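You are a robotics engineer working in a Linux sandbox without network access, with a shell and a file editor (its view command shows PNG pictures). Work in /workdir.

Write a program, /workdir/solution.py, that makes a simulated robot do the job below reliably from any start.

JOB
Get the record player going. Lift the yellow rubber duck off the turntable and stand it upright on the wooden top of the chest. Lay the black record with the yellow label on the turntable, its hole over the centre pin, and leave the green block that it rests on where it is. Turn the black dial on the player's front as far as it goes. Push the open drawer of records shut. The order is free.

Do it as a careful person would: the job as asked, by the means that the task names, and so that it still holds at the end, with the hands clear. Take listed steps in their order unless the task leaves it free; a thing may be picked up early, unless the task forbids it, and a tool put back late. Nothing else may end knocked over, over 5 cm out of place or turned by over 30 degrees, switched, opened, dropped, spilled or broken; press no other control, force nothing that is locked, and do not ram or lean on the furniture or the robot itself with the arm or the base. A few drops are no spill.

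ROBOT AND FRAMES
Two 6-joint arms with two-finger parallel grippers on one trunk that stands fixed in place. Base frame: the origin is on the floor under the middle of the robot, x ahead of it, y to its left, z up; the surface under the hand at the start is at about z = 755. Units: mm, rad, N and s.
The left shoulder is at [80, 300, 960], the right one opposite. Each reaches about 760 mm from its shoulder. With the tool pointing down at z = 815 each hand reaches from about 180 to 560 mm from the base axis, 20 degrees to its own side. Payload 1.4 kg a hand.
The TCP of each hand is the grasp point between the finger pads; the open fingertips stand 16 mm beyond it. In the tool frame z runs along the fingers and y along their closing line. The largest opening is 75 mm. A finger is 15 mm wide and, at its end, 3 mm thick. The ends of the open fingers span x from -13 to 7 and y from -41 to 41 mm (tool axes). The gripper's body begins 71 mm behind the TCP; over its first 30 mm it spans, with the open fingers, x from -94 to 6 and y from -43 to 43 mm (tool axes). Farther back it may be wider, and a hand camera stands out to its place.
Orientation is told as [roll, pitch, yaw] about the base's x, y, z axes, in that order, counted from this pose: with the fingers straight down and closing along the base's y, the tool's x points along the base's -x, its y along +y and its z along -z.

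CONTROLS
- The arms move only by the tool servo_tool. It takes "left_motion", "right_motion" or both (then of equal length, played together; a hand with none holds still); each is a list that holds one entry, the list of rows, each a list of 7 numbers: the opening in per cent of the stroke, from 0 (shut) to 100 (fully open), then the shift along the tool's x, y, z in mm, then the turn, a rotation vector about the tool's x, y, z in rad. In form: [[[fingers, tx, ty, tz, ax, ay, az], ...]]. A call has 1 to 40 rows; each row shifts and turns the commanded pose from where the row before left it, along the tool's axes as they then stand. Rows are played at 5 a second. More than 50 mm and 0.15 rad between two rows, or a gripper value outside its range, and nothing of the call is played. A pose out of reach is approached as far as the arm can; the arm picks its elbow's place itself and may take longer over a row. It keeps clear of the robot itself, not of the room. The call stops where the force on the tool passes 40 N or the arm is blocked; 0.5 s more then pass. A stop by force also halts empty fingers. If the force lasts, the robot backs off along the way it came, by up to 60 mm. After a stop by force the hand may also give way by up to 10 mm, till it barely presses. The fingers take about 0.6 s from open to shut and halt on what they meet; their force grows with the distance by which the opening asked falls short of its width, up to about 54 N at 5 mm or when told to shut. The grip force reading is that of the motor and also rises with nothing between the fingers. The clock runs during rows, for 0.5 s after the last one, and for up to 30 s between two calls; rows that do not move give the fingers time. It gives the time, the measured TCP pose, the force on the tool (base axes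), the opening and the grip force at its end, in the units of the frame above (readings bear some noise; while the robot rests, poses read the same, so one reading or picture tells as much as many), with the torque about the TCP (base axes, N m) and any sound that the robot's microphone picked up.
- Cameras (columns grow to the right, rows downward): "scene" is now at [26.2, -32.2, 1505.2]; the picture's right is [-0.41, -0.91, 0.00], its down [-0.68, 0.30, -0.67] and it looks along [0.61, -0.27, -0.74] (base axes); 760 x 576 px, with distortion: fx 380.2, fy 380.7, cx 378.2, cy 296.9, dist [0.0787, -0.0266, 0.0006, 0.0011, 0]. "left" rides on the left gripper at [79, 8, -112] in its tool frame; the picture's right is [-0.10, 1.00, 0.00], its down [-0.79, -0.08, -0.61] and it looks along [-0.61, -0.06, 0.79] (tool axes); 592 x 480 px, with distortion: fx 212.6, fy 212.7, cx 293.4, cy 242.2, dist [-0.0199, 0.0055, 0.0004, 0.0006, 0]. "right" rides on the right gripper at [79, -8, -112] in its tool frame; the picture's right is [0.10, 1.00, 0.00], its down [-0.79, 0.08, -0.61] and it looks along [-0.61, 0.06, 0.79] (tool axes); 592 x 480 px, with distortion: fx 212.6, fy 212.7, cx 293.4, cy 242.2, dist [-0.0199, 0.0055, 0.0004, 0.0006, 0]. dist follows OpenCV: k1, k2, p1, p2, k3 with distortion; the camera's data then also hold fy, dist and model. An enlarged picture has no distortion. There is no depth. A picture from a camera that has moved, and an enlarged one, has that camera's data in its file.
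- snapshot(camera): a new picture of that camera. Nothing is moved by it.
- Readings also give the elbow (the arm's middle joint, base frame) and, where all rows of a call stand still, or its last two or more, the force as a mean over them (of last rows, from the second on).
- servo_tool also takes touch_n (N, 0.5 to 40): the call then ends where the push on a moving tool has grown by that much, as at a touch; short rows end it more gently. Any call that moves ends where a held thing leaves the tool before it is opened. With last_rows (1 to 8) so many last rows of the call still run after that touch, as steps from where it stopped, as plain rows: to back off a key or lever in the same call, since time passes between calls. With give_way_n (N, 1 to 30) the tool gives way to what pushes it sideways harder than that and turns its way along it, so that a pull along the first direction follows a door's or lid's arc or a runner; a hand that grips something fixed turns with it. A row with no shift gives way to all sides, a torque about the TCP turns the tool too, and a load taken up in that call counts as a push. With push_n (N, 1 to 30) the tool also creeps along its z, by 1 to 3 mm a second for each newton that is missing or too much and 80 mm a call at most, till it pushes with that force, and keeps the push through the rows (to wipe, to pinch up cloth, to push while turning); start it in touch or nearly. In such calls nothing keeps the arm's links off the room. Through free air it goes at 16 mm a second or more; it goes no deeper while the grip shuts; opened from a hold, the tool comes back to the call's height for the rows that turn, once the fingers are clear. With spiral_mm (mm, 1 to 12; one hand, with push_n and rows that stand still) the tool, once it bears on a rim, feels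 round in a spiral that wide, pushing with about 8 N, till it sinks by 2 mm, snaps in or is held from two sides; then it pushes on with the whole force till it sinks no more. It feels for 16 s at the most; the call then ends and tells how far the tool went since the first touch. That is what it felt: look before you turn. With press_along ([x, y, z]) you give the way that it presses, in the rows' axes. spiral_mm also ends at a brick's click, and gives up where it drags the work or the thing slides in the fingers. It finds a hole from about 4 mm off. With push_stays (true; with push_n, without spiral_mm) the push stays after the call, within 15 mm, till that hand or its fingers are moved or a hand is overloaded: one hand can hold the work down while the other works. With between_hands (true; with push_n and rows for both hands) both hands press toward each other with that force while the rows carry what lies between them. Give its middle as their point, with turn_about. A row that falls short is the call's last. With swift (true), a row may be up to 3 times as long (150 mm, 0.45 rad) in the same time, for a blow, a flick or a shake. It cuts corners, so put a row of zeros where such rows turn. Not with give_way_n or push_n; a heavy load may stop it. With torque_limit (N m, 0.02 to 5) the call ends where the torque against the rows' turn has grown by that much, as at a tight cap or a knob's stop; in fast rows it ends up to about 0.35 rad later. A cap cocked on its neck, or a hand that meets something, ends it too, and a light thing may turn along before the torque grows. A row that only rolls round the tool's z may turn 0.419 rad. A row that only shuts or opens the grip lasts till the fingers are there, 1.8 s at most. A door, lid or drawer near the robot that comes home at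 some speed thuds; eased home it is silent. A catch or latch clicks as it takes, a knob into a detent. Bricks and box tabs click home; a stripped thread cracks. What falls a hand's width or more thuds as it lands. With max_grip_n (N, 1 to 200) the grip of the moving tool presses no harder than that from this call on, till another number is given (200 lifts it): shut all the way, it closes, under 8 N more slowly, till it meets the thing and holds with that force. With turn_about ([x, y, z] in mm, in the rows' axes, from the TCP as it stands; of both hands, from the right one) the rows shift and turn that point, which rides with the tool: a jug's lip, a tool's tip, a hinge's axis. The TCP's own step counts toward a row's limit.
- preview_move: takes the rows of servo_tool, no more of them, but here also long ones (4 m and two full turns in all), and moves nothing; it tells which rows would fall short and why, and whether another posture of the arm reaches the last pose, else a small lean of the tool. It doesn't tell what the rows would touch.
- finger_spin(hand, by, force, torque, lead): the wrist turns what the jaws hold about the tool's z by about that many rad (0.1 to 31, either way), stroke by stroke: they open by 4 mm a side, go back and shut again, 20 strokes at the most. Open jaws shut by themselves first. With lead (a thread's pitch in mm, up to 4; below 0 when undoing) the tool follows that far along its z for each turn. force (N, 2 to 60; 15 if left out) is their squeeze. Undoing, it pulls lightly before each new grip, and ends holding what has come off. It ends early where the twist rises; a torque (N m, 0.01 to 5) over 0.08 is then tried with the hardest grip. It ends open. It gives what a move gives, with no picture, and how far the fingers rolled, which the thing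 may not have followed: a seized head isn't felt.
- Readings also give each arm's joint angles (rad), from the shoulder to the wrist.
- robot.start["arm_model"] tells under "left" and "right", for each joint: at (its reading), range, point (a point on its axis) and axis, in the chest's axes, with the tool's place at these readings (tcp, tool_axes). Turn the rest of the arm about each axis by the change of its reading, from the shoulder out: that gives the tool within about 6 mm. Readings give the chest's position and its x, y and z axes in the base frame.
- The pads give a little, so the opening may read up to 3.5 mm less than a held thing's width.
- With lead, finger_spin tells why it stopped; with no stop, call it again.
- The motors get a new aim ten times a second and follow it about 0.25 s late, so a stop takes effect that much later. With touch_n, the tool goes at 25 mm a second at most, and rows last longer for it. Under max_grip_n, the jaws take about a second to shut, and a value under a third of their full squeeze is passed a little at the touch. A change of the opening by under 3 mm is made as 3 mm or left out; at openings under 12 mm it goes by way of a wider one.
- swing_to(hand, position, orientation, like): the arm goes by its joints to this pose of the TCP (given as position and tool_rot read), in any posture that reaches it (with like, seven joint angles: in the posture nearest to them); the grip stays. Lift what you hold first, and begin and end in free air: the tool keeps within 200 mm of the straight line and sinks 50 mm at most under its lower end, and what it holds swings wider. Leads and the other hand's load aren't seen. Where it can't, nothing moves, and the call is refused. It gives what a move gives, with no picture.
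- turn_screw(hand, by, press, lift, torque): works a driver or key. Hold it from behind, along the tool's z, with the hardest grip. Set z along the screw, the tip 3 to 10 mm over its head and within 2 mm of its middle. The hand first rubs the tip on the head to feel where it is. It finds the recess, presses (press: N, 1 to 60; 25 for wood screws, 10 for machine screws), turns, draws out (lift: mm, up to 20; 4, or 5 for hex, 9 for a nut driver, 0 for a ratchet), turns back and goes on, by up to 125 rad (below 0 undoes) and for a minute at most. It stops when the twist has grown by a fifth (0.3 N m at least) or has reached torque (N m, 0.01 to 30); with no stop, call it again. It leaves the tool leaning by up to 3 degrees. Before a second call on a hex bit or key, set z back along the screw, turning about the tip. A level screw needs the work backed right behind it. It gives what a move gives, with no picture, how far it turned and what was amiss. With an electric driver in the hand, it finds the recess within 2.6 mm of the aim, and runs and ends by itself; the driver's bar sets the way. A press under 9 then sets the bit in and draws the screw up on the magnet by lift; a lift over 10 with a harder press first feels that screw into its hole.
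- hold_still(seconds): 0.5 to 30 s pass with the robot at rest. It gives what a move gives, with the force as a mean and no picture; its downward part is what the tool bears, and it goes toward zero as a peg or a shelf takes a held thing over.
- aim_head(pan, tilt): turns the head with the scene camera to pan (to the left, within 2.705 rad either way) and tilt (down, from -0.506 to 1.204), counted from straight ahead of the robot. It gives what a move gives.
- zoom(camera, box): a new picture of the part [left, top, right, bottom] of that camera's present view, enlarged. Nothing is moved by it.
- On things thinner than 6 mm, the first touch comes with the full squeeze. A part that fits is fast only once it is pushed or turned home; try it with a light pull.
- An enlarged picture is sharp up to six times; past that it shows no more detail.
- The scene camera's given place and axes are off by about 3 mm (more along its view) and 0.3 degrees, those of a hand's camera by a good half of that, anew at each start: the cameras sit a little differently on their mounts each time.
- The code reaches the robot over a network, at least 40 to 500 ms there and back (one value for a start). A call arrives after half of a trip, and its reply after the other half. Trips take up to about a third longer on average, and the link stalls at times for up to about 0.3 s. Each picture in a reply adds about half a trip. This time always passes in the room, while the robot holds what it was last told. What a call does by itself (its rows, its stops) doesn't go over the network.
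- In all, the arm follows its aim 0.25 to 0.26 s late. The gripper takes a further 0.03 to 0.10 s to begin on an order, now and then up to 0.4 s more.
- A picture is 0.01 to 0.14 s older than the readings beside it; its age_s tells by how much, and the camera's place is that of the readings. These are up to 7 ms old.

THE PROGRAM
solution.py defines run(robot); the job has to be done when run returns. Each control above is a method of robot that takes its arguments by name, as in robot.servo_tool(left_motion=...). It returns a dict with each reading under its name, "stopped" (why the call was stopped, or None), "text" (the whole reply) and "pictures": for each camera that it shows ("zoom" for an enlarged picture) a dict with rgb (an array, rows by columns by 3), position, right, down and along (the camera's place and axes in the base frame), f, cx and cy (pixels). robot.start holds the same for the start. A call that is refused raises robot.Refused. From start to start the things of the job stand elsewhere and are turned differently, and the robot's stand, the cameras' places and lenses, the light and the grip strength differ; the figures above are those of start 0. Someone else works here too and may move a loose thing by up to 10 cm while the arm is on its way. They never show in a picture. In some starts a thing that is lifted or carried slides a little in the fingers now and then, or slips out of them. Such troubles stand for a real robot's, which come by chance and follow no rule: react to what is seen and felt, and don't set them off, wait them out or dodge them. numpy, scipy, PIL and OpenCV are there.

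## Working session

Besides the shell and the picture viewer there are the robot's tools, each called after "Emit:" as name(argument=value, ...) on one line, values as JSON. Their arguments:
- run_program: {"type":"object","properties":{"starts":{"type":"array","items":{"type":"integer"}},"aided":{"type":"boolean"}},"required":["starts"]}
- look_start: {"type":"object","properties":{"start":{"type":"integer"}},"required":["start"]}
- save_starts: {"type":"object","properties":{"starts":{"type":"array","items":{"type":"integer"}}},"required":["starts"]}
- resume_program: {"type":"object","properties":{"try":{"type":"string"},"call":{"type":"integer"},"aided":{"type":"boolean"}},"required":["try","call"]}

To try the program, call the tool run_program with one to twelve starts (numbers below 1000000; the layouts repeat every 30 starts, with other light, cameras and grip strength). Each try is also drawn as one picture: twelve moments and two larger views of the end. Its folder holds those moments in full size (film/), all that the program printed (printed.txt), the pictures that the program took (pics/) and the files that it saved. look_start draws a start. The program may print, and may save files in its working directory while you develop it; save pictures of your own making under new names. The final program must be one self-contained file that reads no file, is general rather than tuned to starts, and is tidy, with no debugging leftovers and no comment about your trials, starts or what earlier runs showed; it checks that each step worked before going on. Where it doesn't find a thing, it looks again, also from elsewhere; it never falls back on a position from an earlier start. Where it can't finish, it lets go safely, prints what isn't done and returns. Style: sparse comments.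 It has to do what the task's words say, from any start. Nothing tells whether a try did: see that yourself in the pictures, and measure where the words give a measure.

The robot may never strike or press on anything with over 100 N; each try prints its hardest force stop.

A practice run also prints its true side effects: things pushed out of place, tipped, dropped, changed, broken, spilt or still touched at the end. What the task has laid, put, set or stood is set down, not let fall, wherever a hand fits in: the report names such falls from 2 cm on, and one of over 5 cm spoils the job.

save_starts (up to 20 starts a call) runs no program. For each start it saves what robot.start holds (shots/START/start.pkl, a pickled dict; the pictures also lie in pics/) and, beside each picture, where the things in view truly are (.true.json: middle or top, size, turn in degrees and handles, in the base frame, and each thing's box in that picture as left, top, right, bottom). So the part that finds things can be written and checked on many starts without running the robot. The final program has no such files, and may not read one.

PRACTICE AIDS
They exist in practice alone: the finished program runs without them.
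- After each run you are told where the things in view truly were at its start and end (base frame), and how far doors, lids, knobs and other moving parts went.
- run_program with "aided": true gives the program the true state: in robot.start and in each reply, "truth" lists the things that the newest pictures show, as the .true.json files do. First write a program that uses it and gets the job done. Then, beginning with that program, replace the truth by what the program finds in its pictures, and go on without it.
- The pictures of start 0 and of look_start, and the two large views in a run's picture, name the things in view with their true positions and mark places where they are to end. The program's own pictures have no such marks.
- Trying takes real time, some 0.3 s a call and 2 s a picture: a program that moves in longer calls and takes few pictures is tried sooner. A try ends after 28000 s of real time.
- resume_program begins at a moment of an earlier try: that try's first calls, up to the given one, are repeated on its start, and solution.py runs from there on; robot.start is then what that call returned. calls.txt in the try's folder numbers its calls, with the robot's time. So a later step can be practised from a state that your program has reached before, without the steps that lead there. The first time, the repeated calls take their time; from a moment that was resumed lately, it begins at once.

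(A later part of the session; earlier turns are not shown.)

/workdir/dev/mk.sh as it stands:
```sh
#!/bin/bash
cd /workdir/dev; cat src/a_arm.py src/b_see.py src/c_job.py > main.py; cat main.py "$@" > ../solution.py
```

```bash
cd /workdir; sed -n 790,1200p solution.py
```

```text
LANDMARKS = np.array([(x, y, DECK) for x in (-120, 40, 200) for y in (-125, 0, 125)]
                     + [(0, 0, 140), (-110, -136, 20), (80, -136, 20), (14, -232, -68), (14, -162, -68)], float)
SHELF = np.array([(x, y, BLOCK) for x in (290, 345, 400) for y in (-115, -60, -5, 130)], float)
MIDDLE = np.array([40., -20., 60.])
FOLDED = np.array([-0.45, -0.66, 2.4, 0.9, np.pi / 2, 0.])
FLAT = np.array([1., 1., 0.])
STROKE_PARTS = np.linspace(0, 1, 10)
NO_LOAD = np.zeros((0, 4))
DIAL_STOP = rad(60)
TRIES = 5
LEAST_MERIT = -60.
LEAST_WIDTH = {'duck': 22., 'record': 0.45}


class Job:
    def __init__(self, robot):
        self.robot = robot
        self.arm, self.spare = Arm(robot, 'right'), Arm(robot, 'left')
        self.eye = self.eye_fit = self.picture = None
        self.duck, self.duck_axes = None, EYE
        self.platter_bare = self.duck_set_down = False
        self.record, self.record_normal = None, UP
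        self.block = None
        self.drawer, self.dial, self.dial_home = 120., 0., False
        self.held = self.hold = self.label_up_roll = None
        self.snags = []

    # ------------------------------------------------------------ pictures

    def view_of(self, camera, picture, white=None):
        view, arm = View(picture, white), self.arm
        if camera == 'scene':
            view.position, view.axes = (view.position - arm.origin) @ arm.frame, arm.frame.T @ view.axes
            if self.eye_fit:
                view.position, view.axes = self.eye_fit.undo(view.position, view.axes)
            self.eye = view.position
            for either in (arm, self.spare):
                view.hide_balls(*either.balls(either.q, load=NO_LOAD, whole=True)[:2])
        else:
            (p, axes), (read, read_axes, _) = arm.pose(), forward(arm.side, arm.q)
            twist = axes @ read_axes.T
            view.position, view.axes = p + twist @ (view.position - read), twist @ view.axes
            view.hide_gripper(p, axes, arm.width)
        return view

    def look(self, camera):
        self.picture = self.robot.snapshot(camera=camera)['pictures'][camera]
        return self.view_of(camera, self.picture)

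    def enlarge(self, camera, view, centre, radius):
        reach = radius * view.axes.T[:2]
        uv = view.project(centre + np.vstack([reach, -reach]))
        half = view.size * np.clip((np.ptp(uv, axis=0) / view.size).max(), 1 / 6, 1) / 2
        middle = np.clip(view.project(centre), half, view.size - half)
        reply = self.robot.zoom(camera=camera, box=[int(v) for v in (*(middle - half), *(middle + half))])
        return self.view_of(camera, reply['pictures']['zoom'], view.white)

    def locate_player(self):
        self.spare.follow([FOLDED], may_stop=True)
        pan, tilt = self.robot.start['head pan, tilt']
        for attempt, offset in enumerate((0., 0., 0., -0.6, 0.6, -1.2, 1.2)):
            if attempt in (1, 2):
                self.arm.follow([FOLDED - [1.4 * (attempt - 1), 0, 0.3, 0, 0, 0]], may_stop=True)
            if offset:
                self.robot.aim_head(pan=float(np.clip(pan + offset, -2.7, 2.7)), tilt=tilt)
            support, origin, axes = find_player(self.look('scene'))
            if support > 165:
                for arm in (self.arm, self.spare):
                    arm.origin, arm.frame = origin, axes
                self.view_of('scene', self.picture)
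                return
        raise Hitch('the record player was not found')

    def survey(self):
        """Finds the things anew: by the head camera with the arm out of the way, then by the hand's."""
        known = [p + circle(45, 8) + z * UP for p, z in ((self.duck, 45), (self.record, 0)) if p is not None]
        tried = []
        for target in (None, None, None, MIDDLE, SHELF.mean(0)):
            if target is None:
                self.park(np.vstack([LANDMARKS, SHELF] + known), tried)
                if not tried:
                    self.duck = self.record = None
                tried.append(self.arm.q[0])
                self.scan()
            else:
                self.spot_things('right', self.overview(target)[0])
            if self.duck is not None and self.record is not None:
                return

    def scan(self):
        view = self.look('scene')
        close = self.enlarge('scene', view, MIDDLE, 230)
        if self.eye_fit:
            fit = fit_player(close, MAT * UP, variances(1e-5, 1e-5, .03, 8, 8, .01), tries=400)
            for arm in (self.arm, self.spare) if fit.support > 130 else ():
                arm.origin, arm.frame = arm.origin + arm.frame @ fit.x[3:], arm.frame @ turn(fit.x[2] * UP)
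        else:
            fit = fit_player(close, MAT * UP, variances(.005, .005, .01, 4, 4, 4), tries=400)
            self.eye_fit = fit if fit.support > 130 else None
        view = self.view_of('scene', self.picture)
        self.spot_things('scene', view)
        if self.drawer > 4:
            gap = drawer_gap(self.enlarge('scene', view, TAG_EDGES[:, 0].mean(0) - 60 * BACK, 140))
            self.drawer = self.drawer if gap is None else max(gap, 0)

    def spot_things(self, camera, view):
        if self.record is None:
            self.spot_record(camera, view)
        if self.duck is None:
            self.spot_duck(camera, view)

    def spot_record(self, camera, view):
        heights = BLOCK + 1, MAT + 1, 1
        found = [find_label(view, heights)]
        if found[0][0] < 0.6:
            found.append(find_label(self.enlarge(camera, view, SHELF.mean(0), 200), heights))
        share, centre, _ = max(found, key=lambda f: f[0])
        if share > 0.4:
            close = self.enlarge(camera, view, centre, 75)
            share, centre, normal = find_label(close, (None, centre[2]))
            if share > 0.55 and floor_under(centre) == MAT and normal[2] > LEVEL:
                guess = close.at_height(centre - close.position, MAT + 1)
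                share, centre, normal = fit_label(close, guess, variances(.05, .05, .001, 4, 4, .01), tries=300)
            if share > 0.5:
                self.record, self.record_normal = centre, normal
                if self.block is None or abs(centre[2] - BLOCK) < 6 and normal[2] > LEVEL:
                    self.block = centre * FLAT

    def hide_clutter(self, view):
        """Leaves out what may cover the duck or pass for it."""
        view.hide_balls(TONE_ARM[:, :3], TONE_ARM[:, 3] - 2)
        if self.record is not None:
            view.hide_hull(self.record + circle(LABEL + 3, 16))
        if self.block is not None:
            view.hide_hull(np.vstack([self.block + circle(50, 16) + z * UP for z in (0, BLOCK)]))
        return view

    def spot_duck(self, camera, view):
        overlap, place, _ = find_duck(self.hide_clutter(view))
        if overlap > 0.55:
            close = self.hide_clutter(self.enlarge(camera, view, place + 35 * UP, 80))
            overlap, place, axes = fit_duck(close, place, 10)
            if overlap > 0.75:
                self.duck, self.duck_axes, self.platter_bare = place, axes, floor_under(place) < MAT

    def sight_player(self):
        """Corrects the arm from its camera's view of the player; returns the view and whether that worked."""
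        arm = self.arm
        view = self.look('right')
        view.hide_balls(TONE_ARM[:, :3], TONE_ARM[:, 3])
        p, axes = arm.pose()
        fit = fit_player(view, p + axes @ CAMERA, arm.spread(arm.q), tries=5000)
        doubt = arm.doubt
        if fit.support < 0.72 * fit.seen:
            arm.doubt = 2 * doubt + np.diag(PASSING * 8 * DOUBT ** 2)
            loose = fit_player(view, p + axes @ CAMERA, arm.spread(arm.q), tries=8000)
            if loose.support > max(1.2 * fit.support, 0.55 * loose.seen, 40):
                fit, doubt = loose, arm.doubt
        arm.doubt = doubt
        found = fit.support > max(35, 0.45 * fit.seen)
        if found:
            arm.learn(-np.r_[fit.x[:3], turn(-fit.x[:3]) @ fit.x[3:]], fit.information)
        return self.view_of('right', self.picture), found

    def overview(self, target=MIDDLE):
        """Looks down at the target from the pose that tells most about the arm's errors."""
        arm = self.arm
        heading, pitch, roll, distance = combinations(sweep_of(70, 190, 15), sweep_of(25, 70, 15),
                                                      sweep_of(-120, 120, 30), [280, 350, 420])
        axes = tool_axes(heading, pitch, roll)
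        q, slack = arm.solve(target - axes @ CAMERA - distance[:, None] * (axes @ [-0.1, 0, 1]), axes)
        q = q[(slack > 15) & (joint_margin(q) > 0.1) & (np.sin(q[:, 4]) > 0.35)]
        merit = np.linalg.slogdet(arm.spread(q))[1] - 0.3 * np.linalg.norm(q - arm.q, axis=1)
        arm.follow(self.route(q[np.argmax(merit + 0.3 * np.minimum(self.clearance(q), 75))], 65))
        return self.sight_player()

    def calibrate(self):
        sightings = 0
        for _ in range(8):
            sightings += self.overview()[1]
            if sightings == 3:
                return
        raise Hitch('the hand camera did not recognise the player')

    # ------------------------------------------------------------ planning

    def distances(self, points):
        near = {
            'chest': np.minimum(box_distance(points, (-212, -172, -32), (672, 270, 0)),
                                box_distance(points, (-212, DRAWER_FRONT, -600), (672, 270, 0))),
            'drawer': box_distance(points, (-200, DRAWER_FRONT - self.drawer, -192), (228, 0, -32)),
            'knobs': np.min([post_distance(points, np.array(xy), 15, -136, -112)
                             for xy in ((14, DRAWER_FRONT - self.drawer - 18), (446, DRAWER_FRONT - 18))], 0),
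            'player': box_distance(points, *PLAYER),
            'turntable': post_distance(points, UP, 99, DECK, MAT),
            'dial': box_distance(points, DIAL - 14, DIAL + 14),
            'tone arm': np.min([box_distance(points, (145, -81, 120), (183, -52, 146)),
                                box_distance(points + 0.24 * points[..., 1:2] * UP, (149, -55, 119), (161, 118, 131)),
                                post_distance(points, np.array([155, 85]), 16, DECK, 118)], 0) - 5,
            'cord': np.minimum(box_distance(points, (150, 135, 0), (245, 270, 40)),
                               box_distance(points, (200, 235, 0), (260, 280, 125))),
            'walls': np.minimum(250 - points[..., 1], points[..., 0] + 240),
            'robot': robot_distance(self.arm.origin + points @ self.arm.frame.T),
        }
        if self.duck is not None:
            own = (points - self.duck) @ self.duck_axes
            near['duck'] = np.minimum(np.linalg.norm(own - HEAD, axis=-1) - 21, body_distance(own))
        if self.record is not None:
            near['record'] = post_distance((points - self.record) @ self.record_axes(), UP, RECORD, -2, 2)
        if self.block is not None:
            near['block'] = post_distance(points, self.block, 44, 0, BLOCK)
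        return near

    def clearance(self, q, touch=(), **shape):
        """The least gap between arm and room; fingertips and load may meet the things in touch."""
        centres, radii, tips = self.arm.balls(q, **shape)
        gaps = [(d - radii + 1000 * (tips & (name in touch))).min(-1) for name, d in self.distances(centres).items()]
        shoulder, elbow, _, knuckle, wrist, _ = forward(self.arm.side, q)[2]
        gaps += [2 * (robot_distance(elbow + t * (shoulder - elbow)) - 36) for t in (0, .15, .3)]
        hand, size = self.arm.origin + centres[..., radii < 35, :] @ self.arm.frame.T, radii[radii < 35]
        gaps += [2 * (rod_distance(hand, shoulder, end) - size - 38).min(-1) for end in (elbow, shoulder - 90 * UP)]
        gaps += [150 * np.abs(q - snag).max(-1) for snag in self.snags]
        # Tool moves cannot steer the wrist across the arm's own base axis.
        ahead = (wrist[..., 0] - 60) * np.cos(q[..., 0]) + (wrist[..., 1] + 300) * np.sin(q[..., 0])
        return np.min(gaps + [robot_distance(knuckle) - 55, 3 * (ahead - 70)], 0)

    def rate(self, stages, touch=(), enough=25., **shape):
        """Merit of candidate moves, each a few tool poses: room around the arm, in its joints, in its reach."""
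        solved = [self.arm.solve(p, axes) for p, axes in stages]
        q, slack = np.array([s[0] for s in solved]), np.min([s[1] for s in solved], 0)
        margin = joint_margin(q).min(0)
        travel = np.abs(np.diff(q, axis=0)).max((0, 2), initial=0)
        merit = 80 * np.minimum(margin, 0.25) + 0.6 * np.minimum(slack, 25) - 15 * np.maximum(travel - 0.6, 0)
        ok = (slack > 1) & (margin > 0.025) & (travel < 1.5)
        merit[~ok] = -np.inf
        if ok.any():
            gap = np.min([self.clearance(at[ok], touch, **shape) for at in (*q, *(q[1:] + q[:-1]) / 2)], 0)
            merit[ok] += np.minimum(gap - enough, 0) + 3 * np.minimum(gap - 0.4 * enough, 0)
        return merit

    @staticmethod
    def best(merit, what):
        if merit.max() < LEAST_MERIT:
            raise Hitch(f'there is no way to reach {what}')
        return int(merit.argmax())

    def route(self, goal, gap):
        """Joint waypoints that keep the gap to the room; a load is carried low and over the chest."""
        arm = self.arm
        ends = np.array([arm.q, goal])
        end_gaps = self.clearance(ends)

        def lack(path):
            q = np.vstack([np.linspace(a, b, 2 + int(np.abs(b - a).max() / 0.05)) for a, b in zip(path, path[1:])])
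            ramp = (end_gaps - 2 + 50 * np.abs(q[:, None] - ends).max(2)).min(1)
            return max(0, (np.minimum(gap, ramp) - self.clearance(q)).max())

        def cost(path):
            travel = np.linalg.norm(np.diff(path, axis=0) * [2, 2, 1.5, 1, 1, .5], axis=1)
            if not self.held:
                return travel.sum()
            p, axes = arm.pose(np.linspace(path[:-1], path[1:], 4))
            _, y, z = (p + axes @ arm.load[:, :3].mean(0)).T
            upright = (axes[..., 2, :] @ axes[0, 0, 2]).T
            return travel @ (np.maximum(z - 40, 30) + np.maximum(-60 - y, 0) + 80 * (1 - upright)).mean(1) / 120

        random = np.random.default_rng(0)
        parts, (p, axes) = np.linspace(0, 1, 5), arm.pose(ends)
        arch, paths = np.sin(np.pi * parts), [np.linspace(*ends, 5)]
        for places, turns in (blend(p[0], axes[0], p[1], axes[1], parts), arm.pose(paths[0])) if self.held else ():
            for lift, back in zip(*combinations(np.arange(0, 241, 20), [0, 40, 80])):
                q = arm.solve(places + np.outer(np.sqrt(arch), [0, back, lift]), turns)[0]
                paths.append(np.vstack([arm.q, allowed(q[1:-1]), goal]))
        path = min(paths, key=lambda path: cost(path) + 0.3 * lack(path))
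        short = lack(path)
        for attempt in range(900):
            if short == 0 and not self.held and (attempt == 0 or attempt > 250):
                break
            bump = arch if attempt % 2 else np.arange(5) == random.integers(1, 4)
            change = np.outer(bump, random.normal(size=6) * random.uniform(0.1, 0.8) ** 2)
            trial = path.copy()
            trial[1:-1] = np.clip(allowed(path + change)[1:-1], LOW + 0.05, HIGH - 0.05)
            if cost(trial) < cost(path) + 0.3 * short:
                trial_short = lack(trial)
                if cost(trial) + 0.3 * trial_short < cost(path) + 0.3 * short:
                    path, short = trial, trial_short
        if short > 0.6 * gap:
            raise Hitch('there is no free way for the arm')
        return list(path[1:])

    def go(self, p, axes, gap=40.):
        goal = allowed(self.arm.solve(p, axes)[0])
        self.arm.follow(self.route(goal, gap), 18 if self.held else 30)
        self.arm.settle(*self.arm.pose(goal), 6)

    def sight_gaps(self, q, targets):
        """How far the head camera's lines to the targets pass beside the arm."""
        centres, radii, _ = self.arm.balls(q, load=NO_LOAD, whole=True)
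        ahead = centres - self.eye
        along = ahead @ np.swapaxes(unit(targets - self.eye), -1, -2)
        return (np.sqrt(np.maximum((ahead ** 2).sum(-1, keepdims=True) - along ** 2, 0)) - radii[:, None]).min(-2)

    def park(self, targets, tried):
        """Moves the arm clear of the things, and out of the head camera's lines to the targets."""
        arm = self.arm
        base, lean, elbow, pitch = combinations(np.arange(-2., 1.1, 0.25), np.arange(-1.2, 0.5, 0.3),
                                                np.arange(1.6, 2.9, 0.3), [0., 0.6, 1.2])
        q = np.vstack([arm.q, np.stack([base, lean, elbow, pitch, 0 * base + np.pi / 2, 0 * base], 1)])
        centres = arm.balls(q, whole=True)[0]
        spread = np.linalg.norm((centres - arm.shoulder)[..., :2], axis=-1).max(1)
        strays = (spread > 380) & (centres[..., 0].max(1) > 680)
        merit = np.clip(self.sight_gaps(q, targets), -10, 25).sum(1) + 4 * np.minimum(self.clearance(q), 70)
        merit -= sum(400 * (np.abs(q[:, 0] - base) < 0.7) for base in tried)
        goal = q[np.argmax(merit - 500 * strays - 6 * np.abs(q - arm.q).sum(1))]
        if np.abs(goal - arm.q).max() > 0.05:
            arm.follow(self.route(goal, 50))

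    def back_off(self):
        """Draws the hand straight out of a tight place."""
        arm = self.arm
        if self.clearance(arm.q) > 20:
            return
        p, axes = arm.pose()
        ways = unit(np.array([-axes[:, 2], 0.5 * UP - axes[:, 2], UP - 0.5 * axes[:, 2], UP, -BACK, UP - BACK]))
        q = allowed(arm.solve(p + np.multiply.outer([12, 25, 45], ways), axes)[0])
        arm.follow(q[:, self.clearance(q).sum(0).argmax()], step=12)

    def check_hold(self):
        if self.held and (self.arm.width < LEAST_WIDTH[self.held] or self.arm.squeeze < 3):
            lost, self.held, self.arm.load = self.held, None, None
            raise Hitch(f'the {lost} slipped out of the fingers')

    # ------------------------------------------------------------ the platter

    def ride(self, angle):
        if not self.platter_bare:
            self.duck, self.duck_axes = turn(angle * UP) @ self.duck, turn(angle * UP) @ self.duck_axes

    @contextmanager
    def platter_turned(self, angle):
        self.ride(angle)
        yield
        self.ride(-angle)

    def rub(self, tracks, angle=0., least=LEAST_MERIT):
        """Draws the flat of a fingertip along one of the tracks, if it can; the platter turns by angle with it."""
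        arm = self.arm
        k, swing, pitch, roll = combinations(range(len(tracks)), sweep_of(-30, 30, 10), sweep_of(20, 70, 5),
                                             rad([-90, -75, -60, 60, 75, 90]))
        axes = tool_axes(bearing(-arm.shoulder) + swing, pitch, roll)

        def poses(n, height, i=slice(None)):
            return tracks[k[i], n] + height * UP - 16 * axes[i, :, 2], axes[i]

        merits, touch = [], ('turntable', 'player', 'record')
        for n, heights in ((0, (45, 20, -3)), (3, (-3,)), (6, (-3,)), (9, (-3, 20, 45))):
            with self.platter_turned(STROKE_PARTS[n] * angle):
                merits.append(self.rate([poses(n, h) for h in heights], touch, 20, opening=0))
        length = np.linalg.norm(tracks[k, 9] - tracks[k, 0], axis=1)
        merit = np.min(merits, 0) - 3 * np.abs(roll) - 3 * np.abs(swing) + 10 * pitch + length / 8
        i = merit.argmax()
        if merit[i] < least:
            return False
        arm.grip(0, max_grip_n=20)
        self.go(*poses(0, 45, i), gap=30)
        self.sight_player()
        arm.line(*poses(0, 10, i), within=3)
        arm.line(*poses(0, -10, i), step=5)
        arm.trace(*poses(slice(1, None), -10, i), step=6)
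        self.ride(bearing(tracks[k[i], 9]) - bearing(tracks[k[i], 0]))
        arm.line(*poses(9, 45, i), step=8)
        return True

    def wheel(self, angle):
        """Turns the platter by this angle, or part of it."""
        sweeps = np.clip(angle, -rad([40, 75]), rad([40, 75]))
        sweep, first = combinations(np.unique(sweeps), bearing(self.arm.shoulder) + sweep_of(-90, 90, 10))
        a = first[:, None] + np.outer(sweep, STROKE_PARTS)
        return self.rub(np.stack([80 * np.cos(a), 80 * np.sin(a), 0 * a + MAT], -1), sweeps[1])

    # ------------------------------------------------------------ the duck

    def duck_grasps(self):
        """Poses that pinch the duck's head; at the end of its reach the hand stays a little short of the middle."""
        facing = self.duck_axes
        head = self.duck + facing @ HEAD
        out = head - self.arm.shoulder
        far = np.hypot(*out[:2]) > 700
        pitches, shorts = (sweep_of(8, 41, 1.5), [0, 4, 8, 11]) if far else (sweep_of(8, 71, 3), [0])
        swing, pitch, roll, short = combinations(sweep_of(-48, 48, 4), pitches, sweep_of(-42, 42, 6), shorts)
        axes = tool_axes(bearing(out) + swing, pitch, roll)
        p = head + 2 * UP - short[:, None] * axes[..., 2]
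        tips = p[:, None] + np.stack(combinations([7], [-38, -28, 28, 38], [-16, 0, 16]), 1) @ np.swapaxes(axes, 1, 2)
        spare = body_distance((tips - self.duck) @ facing).min(1)
        p -= np.outer(np.clip(np.minimum(spare - 5, 4 - short / 2), 0, None), UP)
        merit = self.rate([(p - 45 * axes[..., 2] + 15 * UP, axes), (p, axes)], ('duck',), opening=STROKE)
        merit -= 14 * np.abs(roll) + 25 * np.abs(pitch - rad(50)) + 5 * np.abs(swing) + 1.5 * short
        merit -= 2.5 * np.maximum(8 - spare, 0)
        # A pad that meets the beak at a slant twists the duck out of the grip.
        firm = np.interp(np.abs(axes[..., 1] @ facing @ BEAK), np.cos(rad([74, 56, 24, 6])), [1, 0.45, 0.45, 0.68])
        return p, axes, LEAST_MERIT + firm * (merit - LEAST_MERIT)

    def helpful_turn(self):
        """The turn of the platter that would bring the duck within easy reach; 0 if none is needed or helps."""
        now = max(self.duck_grasps()[2].max(), -200)
        if now > 3 or self.platter_bare:
            return 0.
        angles, merits = sweep_of(-180, 160, 20), []
        for angle in angles:
            with self.platter_turned(angle):
```

```bash
cd /workdir; sed -n 1200,1611p solution.py
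```

```text
            with self.platter_turned(angle):
                merits.append(self.duck_grasps()[2].max())
        merits = np.clip(merits, -200, 20)
        merits = (2 * merits + np.roll(merits, 1) + np.roll(merits, -1)) / 4 - 4 * np.abs(angles)
        return angles[merits.argmax()] if merits.max() > now + 8 else 0.

    def reach_for_duck(self):
        arm = self.arm
        for _ in range(4):
            p, axes, merit = self.duck_grasps()
            i = self.best(merit, 'the duck')
            self.go(p[i] - 75 * axes[i, :, 2] + 35 * UP, axes[i])
            if not self.sight_duck():
                continue
            p, axes, merit = self.duck_grasps()
            i = self.best(merit - 40 * angle_between(arm.pose()[1], axes), 'the duck')
            seen_at = self.duck
            arm.line(p[i] - 45 * axes[i, :, 2] + 15 * UP, axes[i], within=3)
            if self.sight_duck():
                return arm.line(p[i] + self.duck - seen_at, axes[i], step=10, within=3)
        raise Hitch('the duck does not stay in its place')

    def sight_duck(self):
        """Tells whether the duck is still where it was."""
        view, before = self.hide_clutter(self.sight_player()[0]), self.duck
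        found = fit_duck(view, before, 1, self.duck_axes)
        if found[0] < 0.75 or np.linalg.norm(found[1] - before) > 12:
            found = max(found, find_duck(view), key=lambda f: f[0])
        if found[0] < 0.66:
            raise Hitch('the duck is not where it was')
        _, self.duck, self.duck_axes = found
        return np.linalg.norm(self.duck - before) < 15

    def duck_spot(self):
        """A pose that stands the held duck on free wood, away from the record."""
        (foot, own), axes = self.hold, self.arm.pose()[1]
        axes = tilted(axes @ own[:, 2]).T @ axes
        x, y, swing, tip = combinations(np.arange(290, 590, 30), np.arange(-90, 181, 30),
                                        sweep_of(-120, 120, 10), rad([0, 4, 8, 12]))
        dip = tip + max(rad(10) + np.arcsin(axes[2, 2]), 0)
        axes = turn(np.outer(swing, UP)) @ turn(np.outer(dip, unit(np.cross(UP, axes[:, 2])))) @ axes
        up = UP @ axes @ own
        sole = (up @ DUCK[:, :3].T - np.linalg.norm(up[:, None] * DUCK[:, 3:], axis=2)).min(1)
        p = np.stack([x, y, -sole - axes[:, 2] @ foot], 1)
        merit = self.rate([(p, axes), (p - 50 * axes[..., 2] + 20 * UP, axes)], ('chest',), opening=60)
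        merit -= 80 * tip + 4 * np.abs(swing) + 0.06 * np.hypot(x - 330, y - 140)
        if self.record is not None:
            merit -= 2 * np.maximum(185 - np.linalg.norm((p - self.record)[:, :2], axis=1), 0)
        i = self.best(merit, 'a free place for the duck')
        return p[i], axes[i]

    def pick_duck(self):
        arm = self.arm
        for _ in range(5):
            if self.duck is None or not (angle := self.helpful_turn()) or not self.wheel(angle):
                break
            self.survey()
        if self.duck is None:
            raise Hitch('the duck is not in sight')
        arm.grip(STROKE)
        self.reach_for_duck()
        arm.grip(0, max_grip_n=20)
        if not LEAST_WIDTH['duck'] < arm.width < 60:
            raise Hitch('the fingers missed the duck')
        p, axes = arm.pose()
        parts = self.duck + DUCK[:, :3] @ self.duck_axes.T
        arm.load = np.c_[(parts - p) @ axes, [30, 21, 20]]
        self.held, self.hold, self.duck = 'duck', ((self.duck - p) @ axes, axes.T @ self.duck_axes), None
        self.platter_bare, self.duck_set_down = True, False
        arm.line(p + 35 * UP - 10 * axes[:, 2])

    def move_duck(self):
        arm = self.arm
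        if not self.held:
            self.pick_duck()
        self.check_hold()
        p, axes = self.duck_spot()
        self.go(p + 40 * UP, axes, gap=22)
        self.check_hold()
        arm.line(p + 8 * UP, axes, step=8, within=4)
        arm.line(p - 5 * UP, axes, step=4)
        self.check_hold()
        self.held, arm.load, self.duck_set_down = None, None, True
        self.duck, self.duck_axes = p + axes @ self.hold[0], axes @ self.hold[1]
        arm.grip(66, rows=3)
        arm.line(p - 65 * axes[:, 2] + 25 * UP)

    # ------------------------------------------------------------ the record

    def record_axes(self):
        return EYE if self.record_normal[2] > LEVEL else tilted(self.record_normal)

    def record_grasps(self, heading, pitch, roll, bias):
        """Poses that pinch the rim; bias is the angle from the fingers to the record's centre."""
        axes, lean = tool_axes(heading, pitch, roll), self.record_axes()
        inward = np.cos(bias)[:, None] * axes[..., 2] + np.sin(bias)[:, None] * axes[..., 0]
        tilt = np.arccos(np.abs(axes[:, 2, 1]))
        p = self.record + (np.outer(40 * np.tan(tilt), UP) - 74 * inward) @ lean.T
        outside, axes = p - 45 * unit(inward * FLAT) @ lean.T, lean @ axes
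        merit = self.rate([(outside, axes), (p, axes), (p + 30 * UP, axes)], ('record',), opening=50)
        return p, outside, axes, merit - 90 * tilt - 600 * np.maximum(tilt - rad(11), 0)

    def record_rests(self, heading, pitch, roll, hold):
        """Poses that lean the record's far rim on the mat; hold is its centre in tool axes."""
        axes = tool_axes(heading, pitch, roll)
        tilt = np.arccos(np.abs(axes[:, 2, 1]))
        p = np.outer(MAT + 1 + RECORD * np.sin(tilt), UP) - (axes @ hold[..., None])[..., 0]
        p[:, 2] = np.maximum(p[:, 2], MAT + 8)
        merit = self.rate([(p + 35 * UP, axes), (p, axes), (p + 45 * unit(p * FLAT), axes)],
                          ('turntable', 'player'), enough=12, opening=30, load=NO_LOAD)
        return p, axes, merit - 120 * tilt

    def plan_record(self):
        heading, pitch, lean = combinations(sweep_of(20, 239, 3), sweep_of(2, 12.5, 1.5), rad([-4, 0, 4]))
        plans = []
        for side, bias in zip(*combinations([-np.pi / 2, np.pi / 2], sweep_of(-30, 60, 15))):
            p, outside, axes, merit = self.record_grasps(heading, pitch, side + lean, bias + 0 * lean)
            hold = 74 * np.array([np.sin(bias), 0, np.cos(bias)])
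            rest, rest_axes, ease = self.record_rests(heading, pitch, side + lean, hold)
            k = ease.argmax()
            twist = self.arm.solve(p, axes)[0][:, 5] - self.arm.solve(rest[k], rest_axes[k])[0][5]
            merit += ease[k] - 8 * abs(bias - 0.2) - 8 * np.maximum(np.abs(twist) - 1.5, 0)
            i = merit.argmax()
            plans.append((merit[i], side, bias, heading[i], outside[i], axes[i]))
        return plans[self.best(np.array([plan[0] for plan in plans]), 'the record')][1:]

    def sight_record(self):
        """Tells whether the record is still where it was."""
        view, _ = self.sight_player()
        close, before = self.enlarge('right', view, self.record, 85), self.record
        spread = variances(.02, .02, .001, 6, 6, 4) * (1 if self.record_normal[2] > LEVEL else 9)
        found = fit_label(close, before, spread, self.record_axes()[:, 2], tries=1000, blur=2.)
        for picture in (close, view):
            if found[0] < 0.75:
                found = max(found, find_label(picture, (None, before[2])), key=lambda f: f[0])
        if found[0] < 0.4:
            raise Hitch('the record is not where it was')
        _, self.record, self.record_normal = found
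        return np.linalg.norm(self.record - before) < 20

    def pick_record(self):
        arm = self.arm
        for _ in range(4):
            side, bias, heading, outside, axes = self.plan_record()
            arm.grip(STROKE)
            self.go(outside + 45 * self.record_axes()[:, 2], axes)
            if self.sight_record():
                break
        else:
            raise Hitch('the record does not stay in its place')
        swing, pitch, lean, shift = combinations(sweep_of(-15, 15, 1.5), sweep_of(2, 13, 1),
                                                 sweep_of(-4, 4, 2), rad([-8, 0, 8]))
        choice = np.array([heading + swing, pitch, side + lean, bias + shift])
        merit = self.record_grasps(*choice)[3] - 20 * np.abs(swing) - 20 * np.abs(shift)
        choice = choice[:, [self.best(merit, 'the record')]]
        p, outside, axes, _ = (part[0] for part in self.record_grasps(*choice))
        normal = self.record_axes()[:, 2]
        gap = 127 * np.tan(np.arccos(abs(normal @ axes[:, 1]))) + 13
        arm.grip(np.clip(2 * gap, 40, STROKE))
        sink = max(gap - STROKE / 2, 0) * normal
        rise = np.clip(35 + (self.record - outside - axes @ CAMERA) @ normal, 12, 45)
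        arm.line(outside + rise * normal, axes)
        if not self.sight_record():
            raise Hitch('the record is not where it was')
        p, outside, axes, _ = (part[0] for part in self.record_grasps(*choice))
        arm.line(outside - sink, axes, step=8, within=3)
        arm.line(p - sink, axes, step=8, within=2.5)
        hold = (self.record - arm.pose()[0]) @ arm.pose()[1] * [1, 0, 1]
        arm.grip(0, rows=6, max_grip_n=200)
        arm.load = np.c_[hold + circle(RECORD - 2, 16)[:, [0, 2, 1]], np.full(16, 4)]
        self.held, self.hold, self.label_up_roll, self.record = 'record', hold, side, None
        self.check_hold()
        arm.line(p + 30 * UP, step=8)
        arm.line(p + 70 * UP)

    def show_record(self, p, axes):
        """Carries the record to where the head camera sees its label, as near to this pose as can be."""
        x, y, z, swing = combinations(np.arange(0, 361, 30), np.arange(-60, 91, 30), [0, 40, 80],
                                      sweep_of(-45, 75, 15))
        centre = p + axes @ self.hold + np.stack([x, y, z], 1)
        turned = turn(np.outer(swing, UP)) @ axes
        places = centre - turned @ self.hold
        q = self.arm.solve(places, turned)[0]
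        seen = np.clip(self.sight_gaps(q, centre[:, None] + circle(LABEL, 8)), -10, 10).sum(1)
        detour = np.linalg.norm(q - self.arm.solve(p, axes)[0], axis=1)
        i = self.best(self.rate([(places, turned)]) + 0.6 * (seen - 80) - 15 * detour, 'the turntable')
        self.go(places[i], turned[i], gap=25)

    def sight_hold(self):
        """Corrects the held record's centre, in tool axes, by the head camera."""
        self.check_hold()
        self.sight_player()
        p, axes = self.arm.pose()
        guess, normal = p + axes @ self.hold, axes[:, 1] * np.sign(axes[2, 1])
        view = self.enlarge('scene', self.look('scene'), guess, 90)
        share, centre, _ = fit_label(view, guess, variances(.02, .02, .001, 10, 10, 1), normal)
        if share > 0.35:
            self.hold = (centre - p) @ axes

    def place_record(self):
        arm, side = self.arm, self.label_up_roll
        heading, pitch, lean = combinations(sweep_of(20, 238, 2), sweep_of(2, 13, 1), sweep_of(-4, 4, 2))
        p, axes, merit = self.record_rests(heading, pitch, side + lean, self.hold)
        i = self.best(merit, 'the turntable')
        self.show_record(p[i] + 50 * UP, axes[i])
        self.sight_hold()
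        p, axes, merit = self.record_rests(heading, pitch, side + lean, self.hold)
        i = self.best(merit - 30 * np.abs(heading - heading[i]), 'the turntable')
        self.go(p[i] + 50 * UP, axes[i], gap=25)
        arm.line(p[i] + 20 * UP, axes[i], within=3)
        self.sight_hold()
        p, axes, _ = (part[0] for part in self.record_rests(heading[[i]], pitch[[i]], side + lean[[i]], self.hold))
        arm.line(p + 10 * UP, axes, step=5, within=2)
        arm.line(p, axes, step=4, within=3)
        p, axes = arm.pose()
        self.held, arm.load = None, None
        arm.grip(np.clip(2 * (p[2] + 16 * axes[2, 2] - MAT - 5), 14, 44), rows=6)
        away = -unit(axes @ self.hold * FLAT)
        arm.line(p + 45 * away, axes, step=6)
        self.record = (MAT + 1) * UP
        arm.line(p + 55 * away + 40 * UP, axes)

    def lay_record(self):
        if not self.held:
            if self.record is None:
                raise Hitch('the record is not in sight')
            self.pick_record()
        self.place_record()

    def seat_record(self):
        """Slides a record that rides on the pin home. Only a pull in line with the pin leaves the platter still."""
        offset = self.record * FLAT
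        if np.linalg.norm(offset) < 3:
            offset = 3 * unit(self.arm.shoulder * FLAT)
        radii = np.add.outer([-75, -60, -45, 35, 50, 65], (1 - STROKE_PARTS) * (np.linalg.norm(offset) + 5))
        if not self.rub(radii[..., None] * unit(offset) + MAT * UP, least=0):
            self.wheel((bearing(self.arm.shoulder) - bearing(offset) + np.pi / 2) % np.pi - np.pi / 2)

    # ------------------------------------------------------------ the drawer and the dial

    def shut_drawer(self):
        arm = self.arm
        x, z, swing, pitch, dip, roll = combinations([70., 100., 130., 160.], [-130., -85.], sweep_of(-30, 45, 15),
                                                     sweep_of(10, 50, 5), rad([0, 12, 24]), sweep_of(-180, 150, 30))

        def poses(out, dip):
            axes = tool_axes(np.pi / 2 + swing, pitch + dip, roll)
            return np.stack([x, 0 * x + DRAWER_FRONT - out, z], 1) - 16 * axes[..., 2], axes

        gap, first, last = self.drawer, poses(self.drawer + 28, dip), poses(0, 0)
        merit = self.rate([first, poses(gap, 0.7 * dip)], ('drawer',), opening=0)
        self.drawer = 0.
        merit += self.rate([poses(12, 0), last], ('drawer', 'chest'), 40, opening=0)
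        self.drawer = gap
        i = self.best(merit - 20 * np.abs(swing) - 10 * pitch - 25 * dip - 0.05 * x, 'the drawer')
        shut, axes = last[0][i], last[1][i]
        arm.grip(0, max_grip_n=20)
        self.go(first[0][i], first[1][i])
        stopped = arm.line(shut - 12 * BACK, axes, step=7, may_stop=True)
        left = []
        while not stopped and len(left) < 26 and arm.force[1] > -34:
            off = shut - arm.pose()[0]
            left.append(off[1])
            if left[-1] < -18 or len(left) > 3 and left[-1] < 8 and left[-4] - left[-1] < 4:
                break
            shift = np.clip(0.5 * off[1], 5, 14) * BACK + 0.2 * off * [1, 0, 1]
            stopped = arm.urge(shift, step=np.clip(off[1] / 12, 1.5, 4))
        self.drawer = 10 + max(shut[1] - arm.pose()[0][1], 0)
        arm.line(shut - (35 + self.drawer) * BACK + 15 * UP, axes, may_stop=True)

    def sight_dial(self):
        angle = dial_angle(self.enlarge('right', self.sight_player()[0], DIAL, 40))
        self.dial = self.dial if angle is None else angle
        return self.dial_turned()

    def turn_dial(self):
        """One stroke: all the way and a little past the stop, or part of it where the wrist has no room."""
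        arm = self.arm
        need, tilts = DIAL_STOP + rad(16) - self.dial, sweep_of(-60, 60, 7.5)
        sweep, roll, first, last = combinations(sorted({need, min(need, rad(42))}),
                                                self.dial + sweep_of(-180, 170, 10), tilts, tilts)

        def poses(done, back=0., i=slice(None)):
            tilt = first[i] + done * (last[i] - first[i])
            axes = turn(np.multiply.outer(roll[i] + done * sweep[i], BACK)) @ tool_axes(np.pi / 2, tilt, 0)
            return DIAL + (5 - back) * BACK - axes @ [-1, 0, 9], axes

        def merits():
            stages = [poses(0, 45)] + [poses(done) for done in np.linspace(0, 1, 5)] + [poses(1, 35)]
            merit = self.rate(stages, ('dial', 'player'), 18, opening=40) - 30 * (need - sweep)
            merit -= 25 * np.abs(last - first) + 15 * (first ** 2 + last ** 2)
            return merit - 14 * np.abs(np.sin(roll - roll[0]))

        i = self.best(merits(), 'the dial')
        arm.grip(46)
        self.go(*poses(0, 50, i))
        self.sight_player()
        i = self.best(merits() - 30 * angle_between(poses(0, 0, i)[1], poses(0)[1]), 'the dial')
        arm.line(*poses(0, 32, i), within=3)
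        if self.sight_dial():
            return
        arm.line(*poses(0, 24, i), step=6, within=2)
        arm.line(*poses(0, 2, i), step=6, within=3)
        arm.urge(4 * BACK)
        arm.grip(0, max_grip_n=25)
        if arm.width < 4:
            raise Hitch('the fingers missed the dial')
        arm.heard = ''
        arm.trace(*poses(np.linspace(0.05, 1, 20), -3, i), step=12, may_stop=True)
        self.dial_home |= 'click' in arm.heard or need < rad(24)
        self.dial = DIAL_STOP if self.dial_home else self.dial + sweep[i] / 2
        arm.grip(44, rows=3)
        arm.line(*poses(1, 40, i), step=8)
        self.sight_dial()

    # ------------------------------------------------------------ the whole

    def drawer_shut(self):
        return self.drawer <= 4

    def duck_placed(self):
        on_wood = self.duck is not None and floor_under(self.duck) == 0
        return self.duck_set_down and on_wood and self.duck_axes[2, 2] > np.cos(rad(20))

    def record_seated(self):
        return self.record is not None and np.hypot(*self.record[:2]) < 3.5 and self.record_normal[2] > np.cos(rad(2.5))

    def record_astray(self):
        on_mat = self.record is not None and floor_under(self.record) == MAT and self.record[2] < MAT + 22
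        return on_mat and not self.record_seated()

    def dial_turned(self):
        return self.dial_home and self.dial > DIAL_STOP - rad(15)

    def open_steps(self):
        steps = [(self.shut_drawer, self.drawer_shut, 'the drawer is not shut'),
                 (self.move_duck, self.duck_placed, 'the duck is not stood on the chest'),
                 (self.lay_record, self.record_seated, 'the record is not on the pin'),
                 (self.turn_dial, self.dial_turned, 'the dial is not at its stop')]
        return {step: complaint for step, done, complaint in steps if not done()}

    def next_step(self, tries):
        """The record needs a bare platter, and the dial, which sets it spinning, comes last."""
        if self.held:
            steps = [self.move_duck if self.held == 'duck' else self.lay_record]
        else:
            steps = list(self.open_steps())
        barred = [] if self.platter_bare else [self.lay_record, self.turn_dial]
        if self.record_astray():
            steps = [self.seat_record if step == self.lay_record else step for step in steps if step not in barred]
            barred = [self.turn_dial]
        return next((step for step in steps if tries[step] < TRIES and step not in barred), None)

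    def recover(self):
        arm = self.arm
        with suppress(Hitch):
            self.check_hold()
        with suppress(Hitch):
            if not self.held and arm.opening == 0 and arm.width > 0.5:
                arm.grip(min(arm.width + 25, STROKE), rows=3)
            self.back_off()

    def let_go(self):
        """Lowers what the hand still holds onto whatever is under it, and draws the hand away."""
        arm = self.arm
        p, axes = arm.pose()
        middle = p + axes @ arm.load[:, :3].mean(0)
        p = p + (np.clip(middle, (-60, -90, 0), (580, 160, 0)) - middle) * FLAT
        arm.line(p, step=8, may_stop=True)
        depths = np.arange(0., 400., 3.)
        gaps = self.clearance(allowed(arm.solve(p - np.outer(depths, UP), axes)[0]))
        p = p - depths[np.argmax(gaps < 1)] * UP
        arm.line(p, step=5, may_stop=True)
        self.held, arm.load = None, None
        arm.grip(min(arm.width + 25, STROKE), rows=6)
        arm.line(p - 60 * axes[:, 2], step=8, may_stop=True)

    def attempt(self, action):
        try:
            action()
            return True
        except (Hitch, self.robot.Refused, ValueError, IndexError, cv2.error) as hitch:
            print(f'Hitch: {hitch}.')
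            q = self.arm.q
            self.recover()
            self.snags += [q] if isinstance(hitch, Snag) else []
            return False

    def work(self):
        self.attempt(self.survey)
        if not any(self.attempt(self.calibrate) for _ in range(2)):
            return
        tries = Counter()
        while step := self.next_step(tries):
            tries[step] += 1
            self.attempt(step)
            if self.held and tries[step] == TRIES:
                self.attempt(self.let_go)
            if not self.held and not self.attempt(self.survey):
                self.attempt(self.survey)


def run(robot):
    job = Job(robot)
    try:
        job.locate_player()
    except (Hitch, robot.Refused) as hitch:
        print(f'Stopped: {hitch}.')
    else:
        job.work()
    complaints = job.open_steps().values()
    print('Not done: ' + '; '.join(complaints) + '.' if complaints else 'Done.')
```

```bash
cd /workdir/dev; cp -r src src_v9; ./mk.sh; cd ..; awk 'length>120' solution.py | wc -l; python -c "import solution; print('ok')"; python -m pyflakes solution.py 2>&1 | head; grep -n "truth\|open(\|pickle\|imwrite" solution.py; md5sum solution.py
```

```text
0
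ok
python3.13: No module named pyflakes
e3b32623828ccb40410ec099829eff54  solution.py
```

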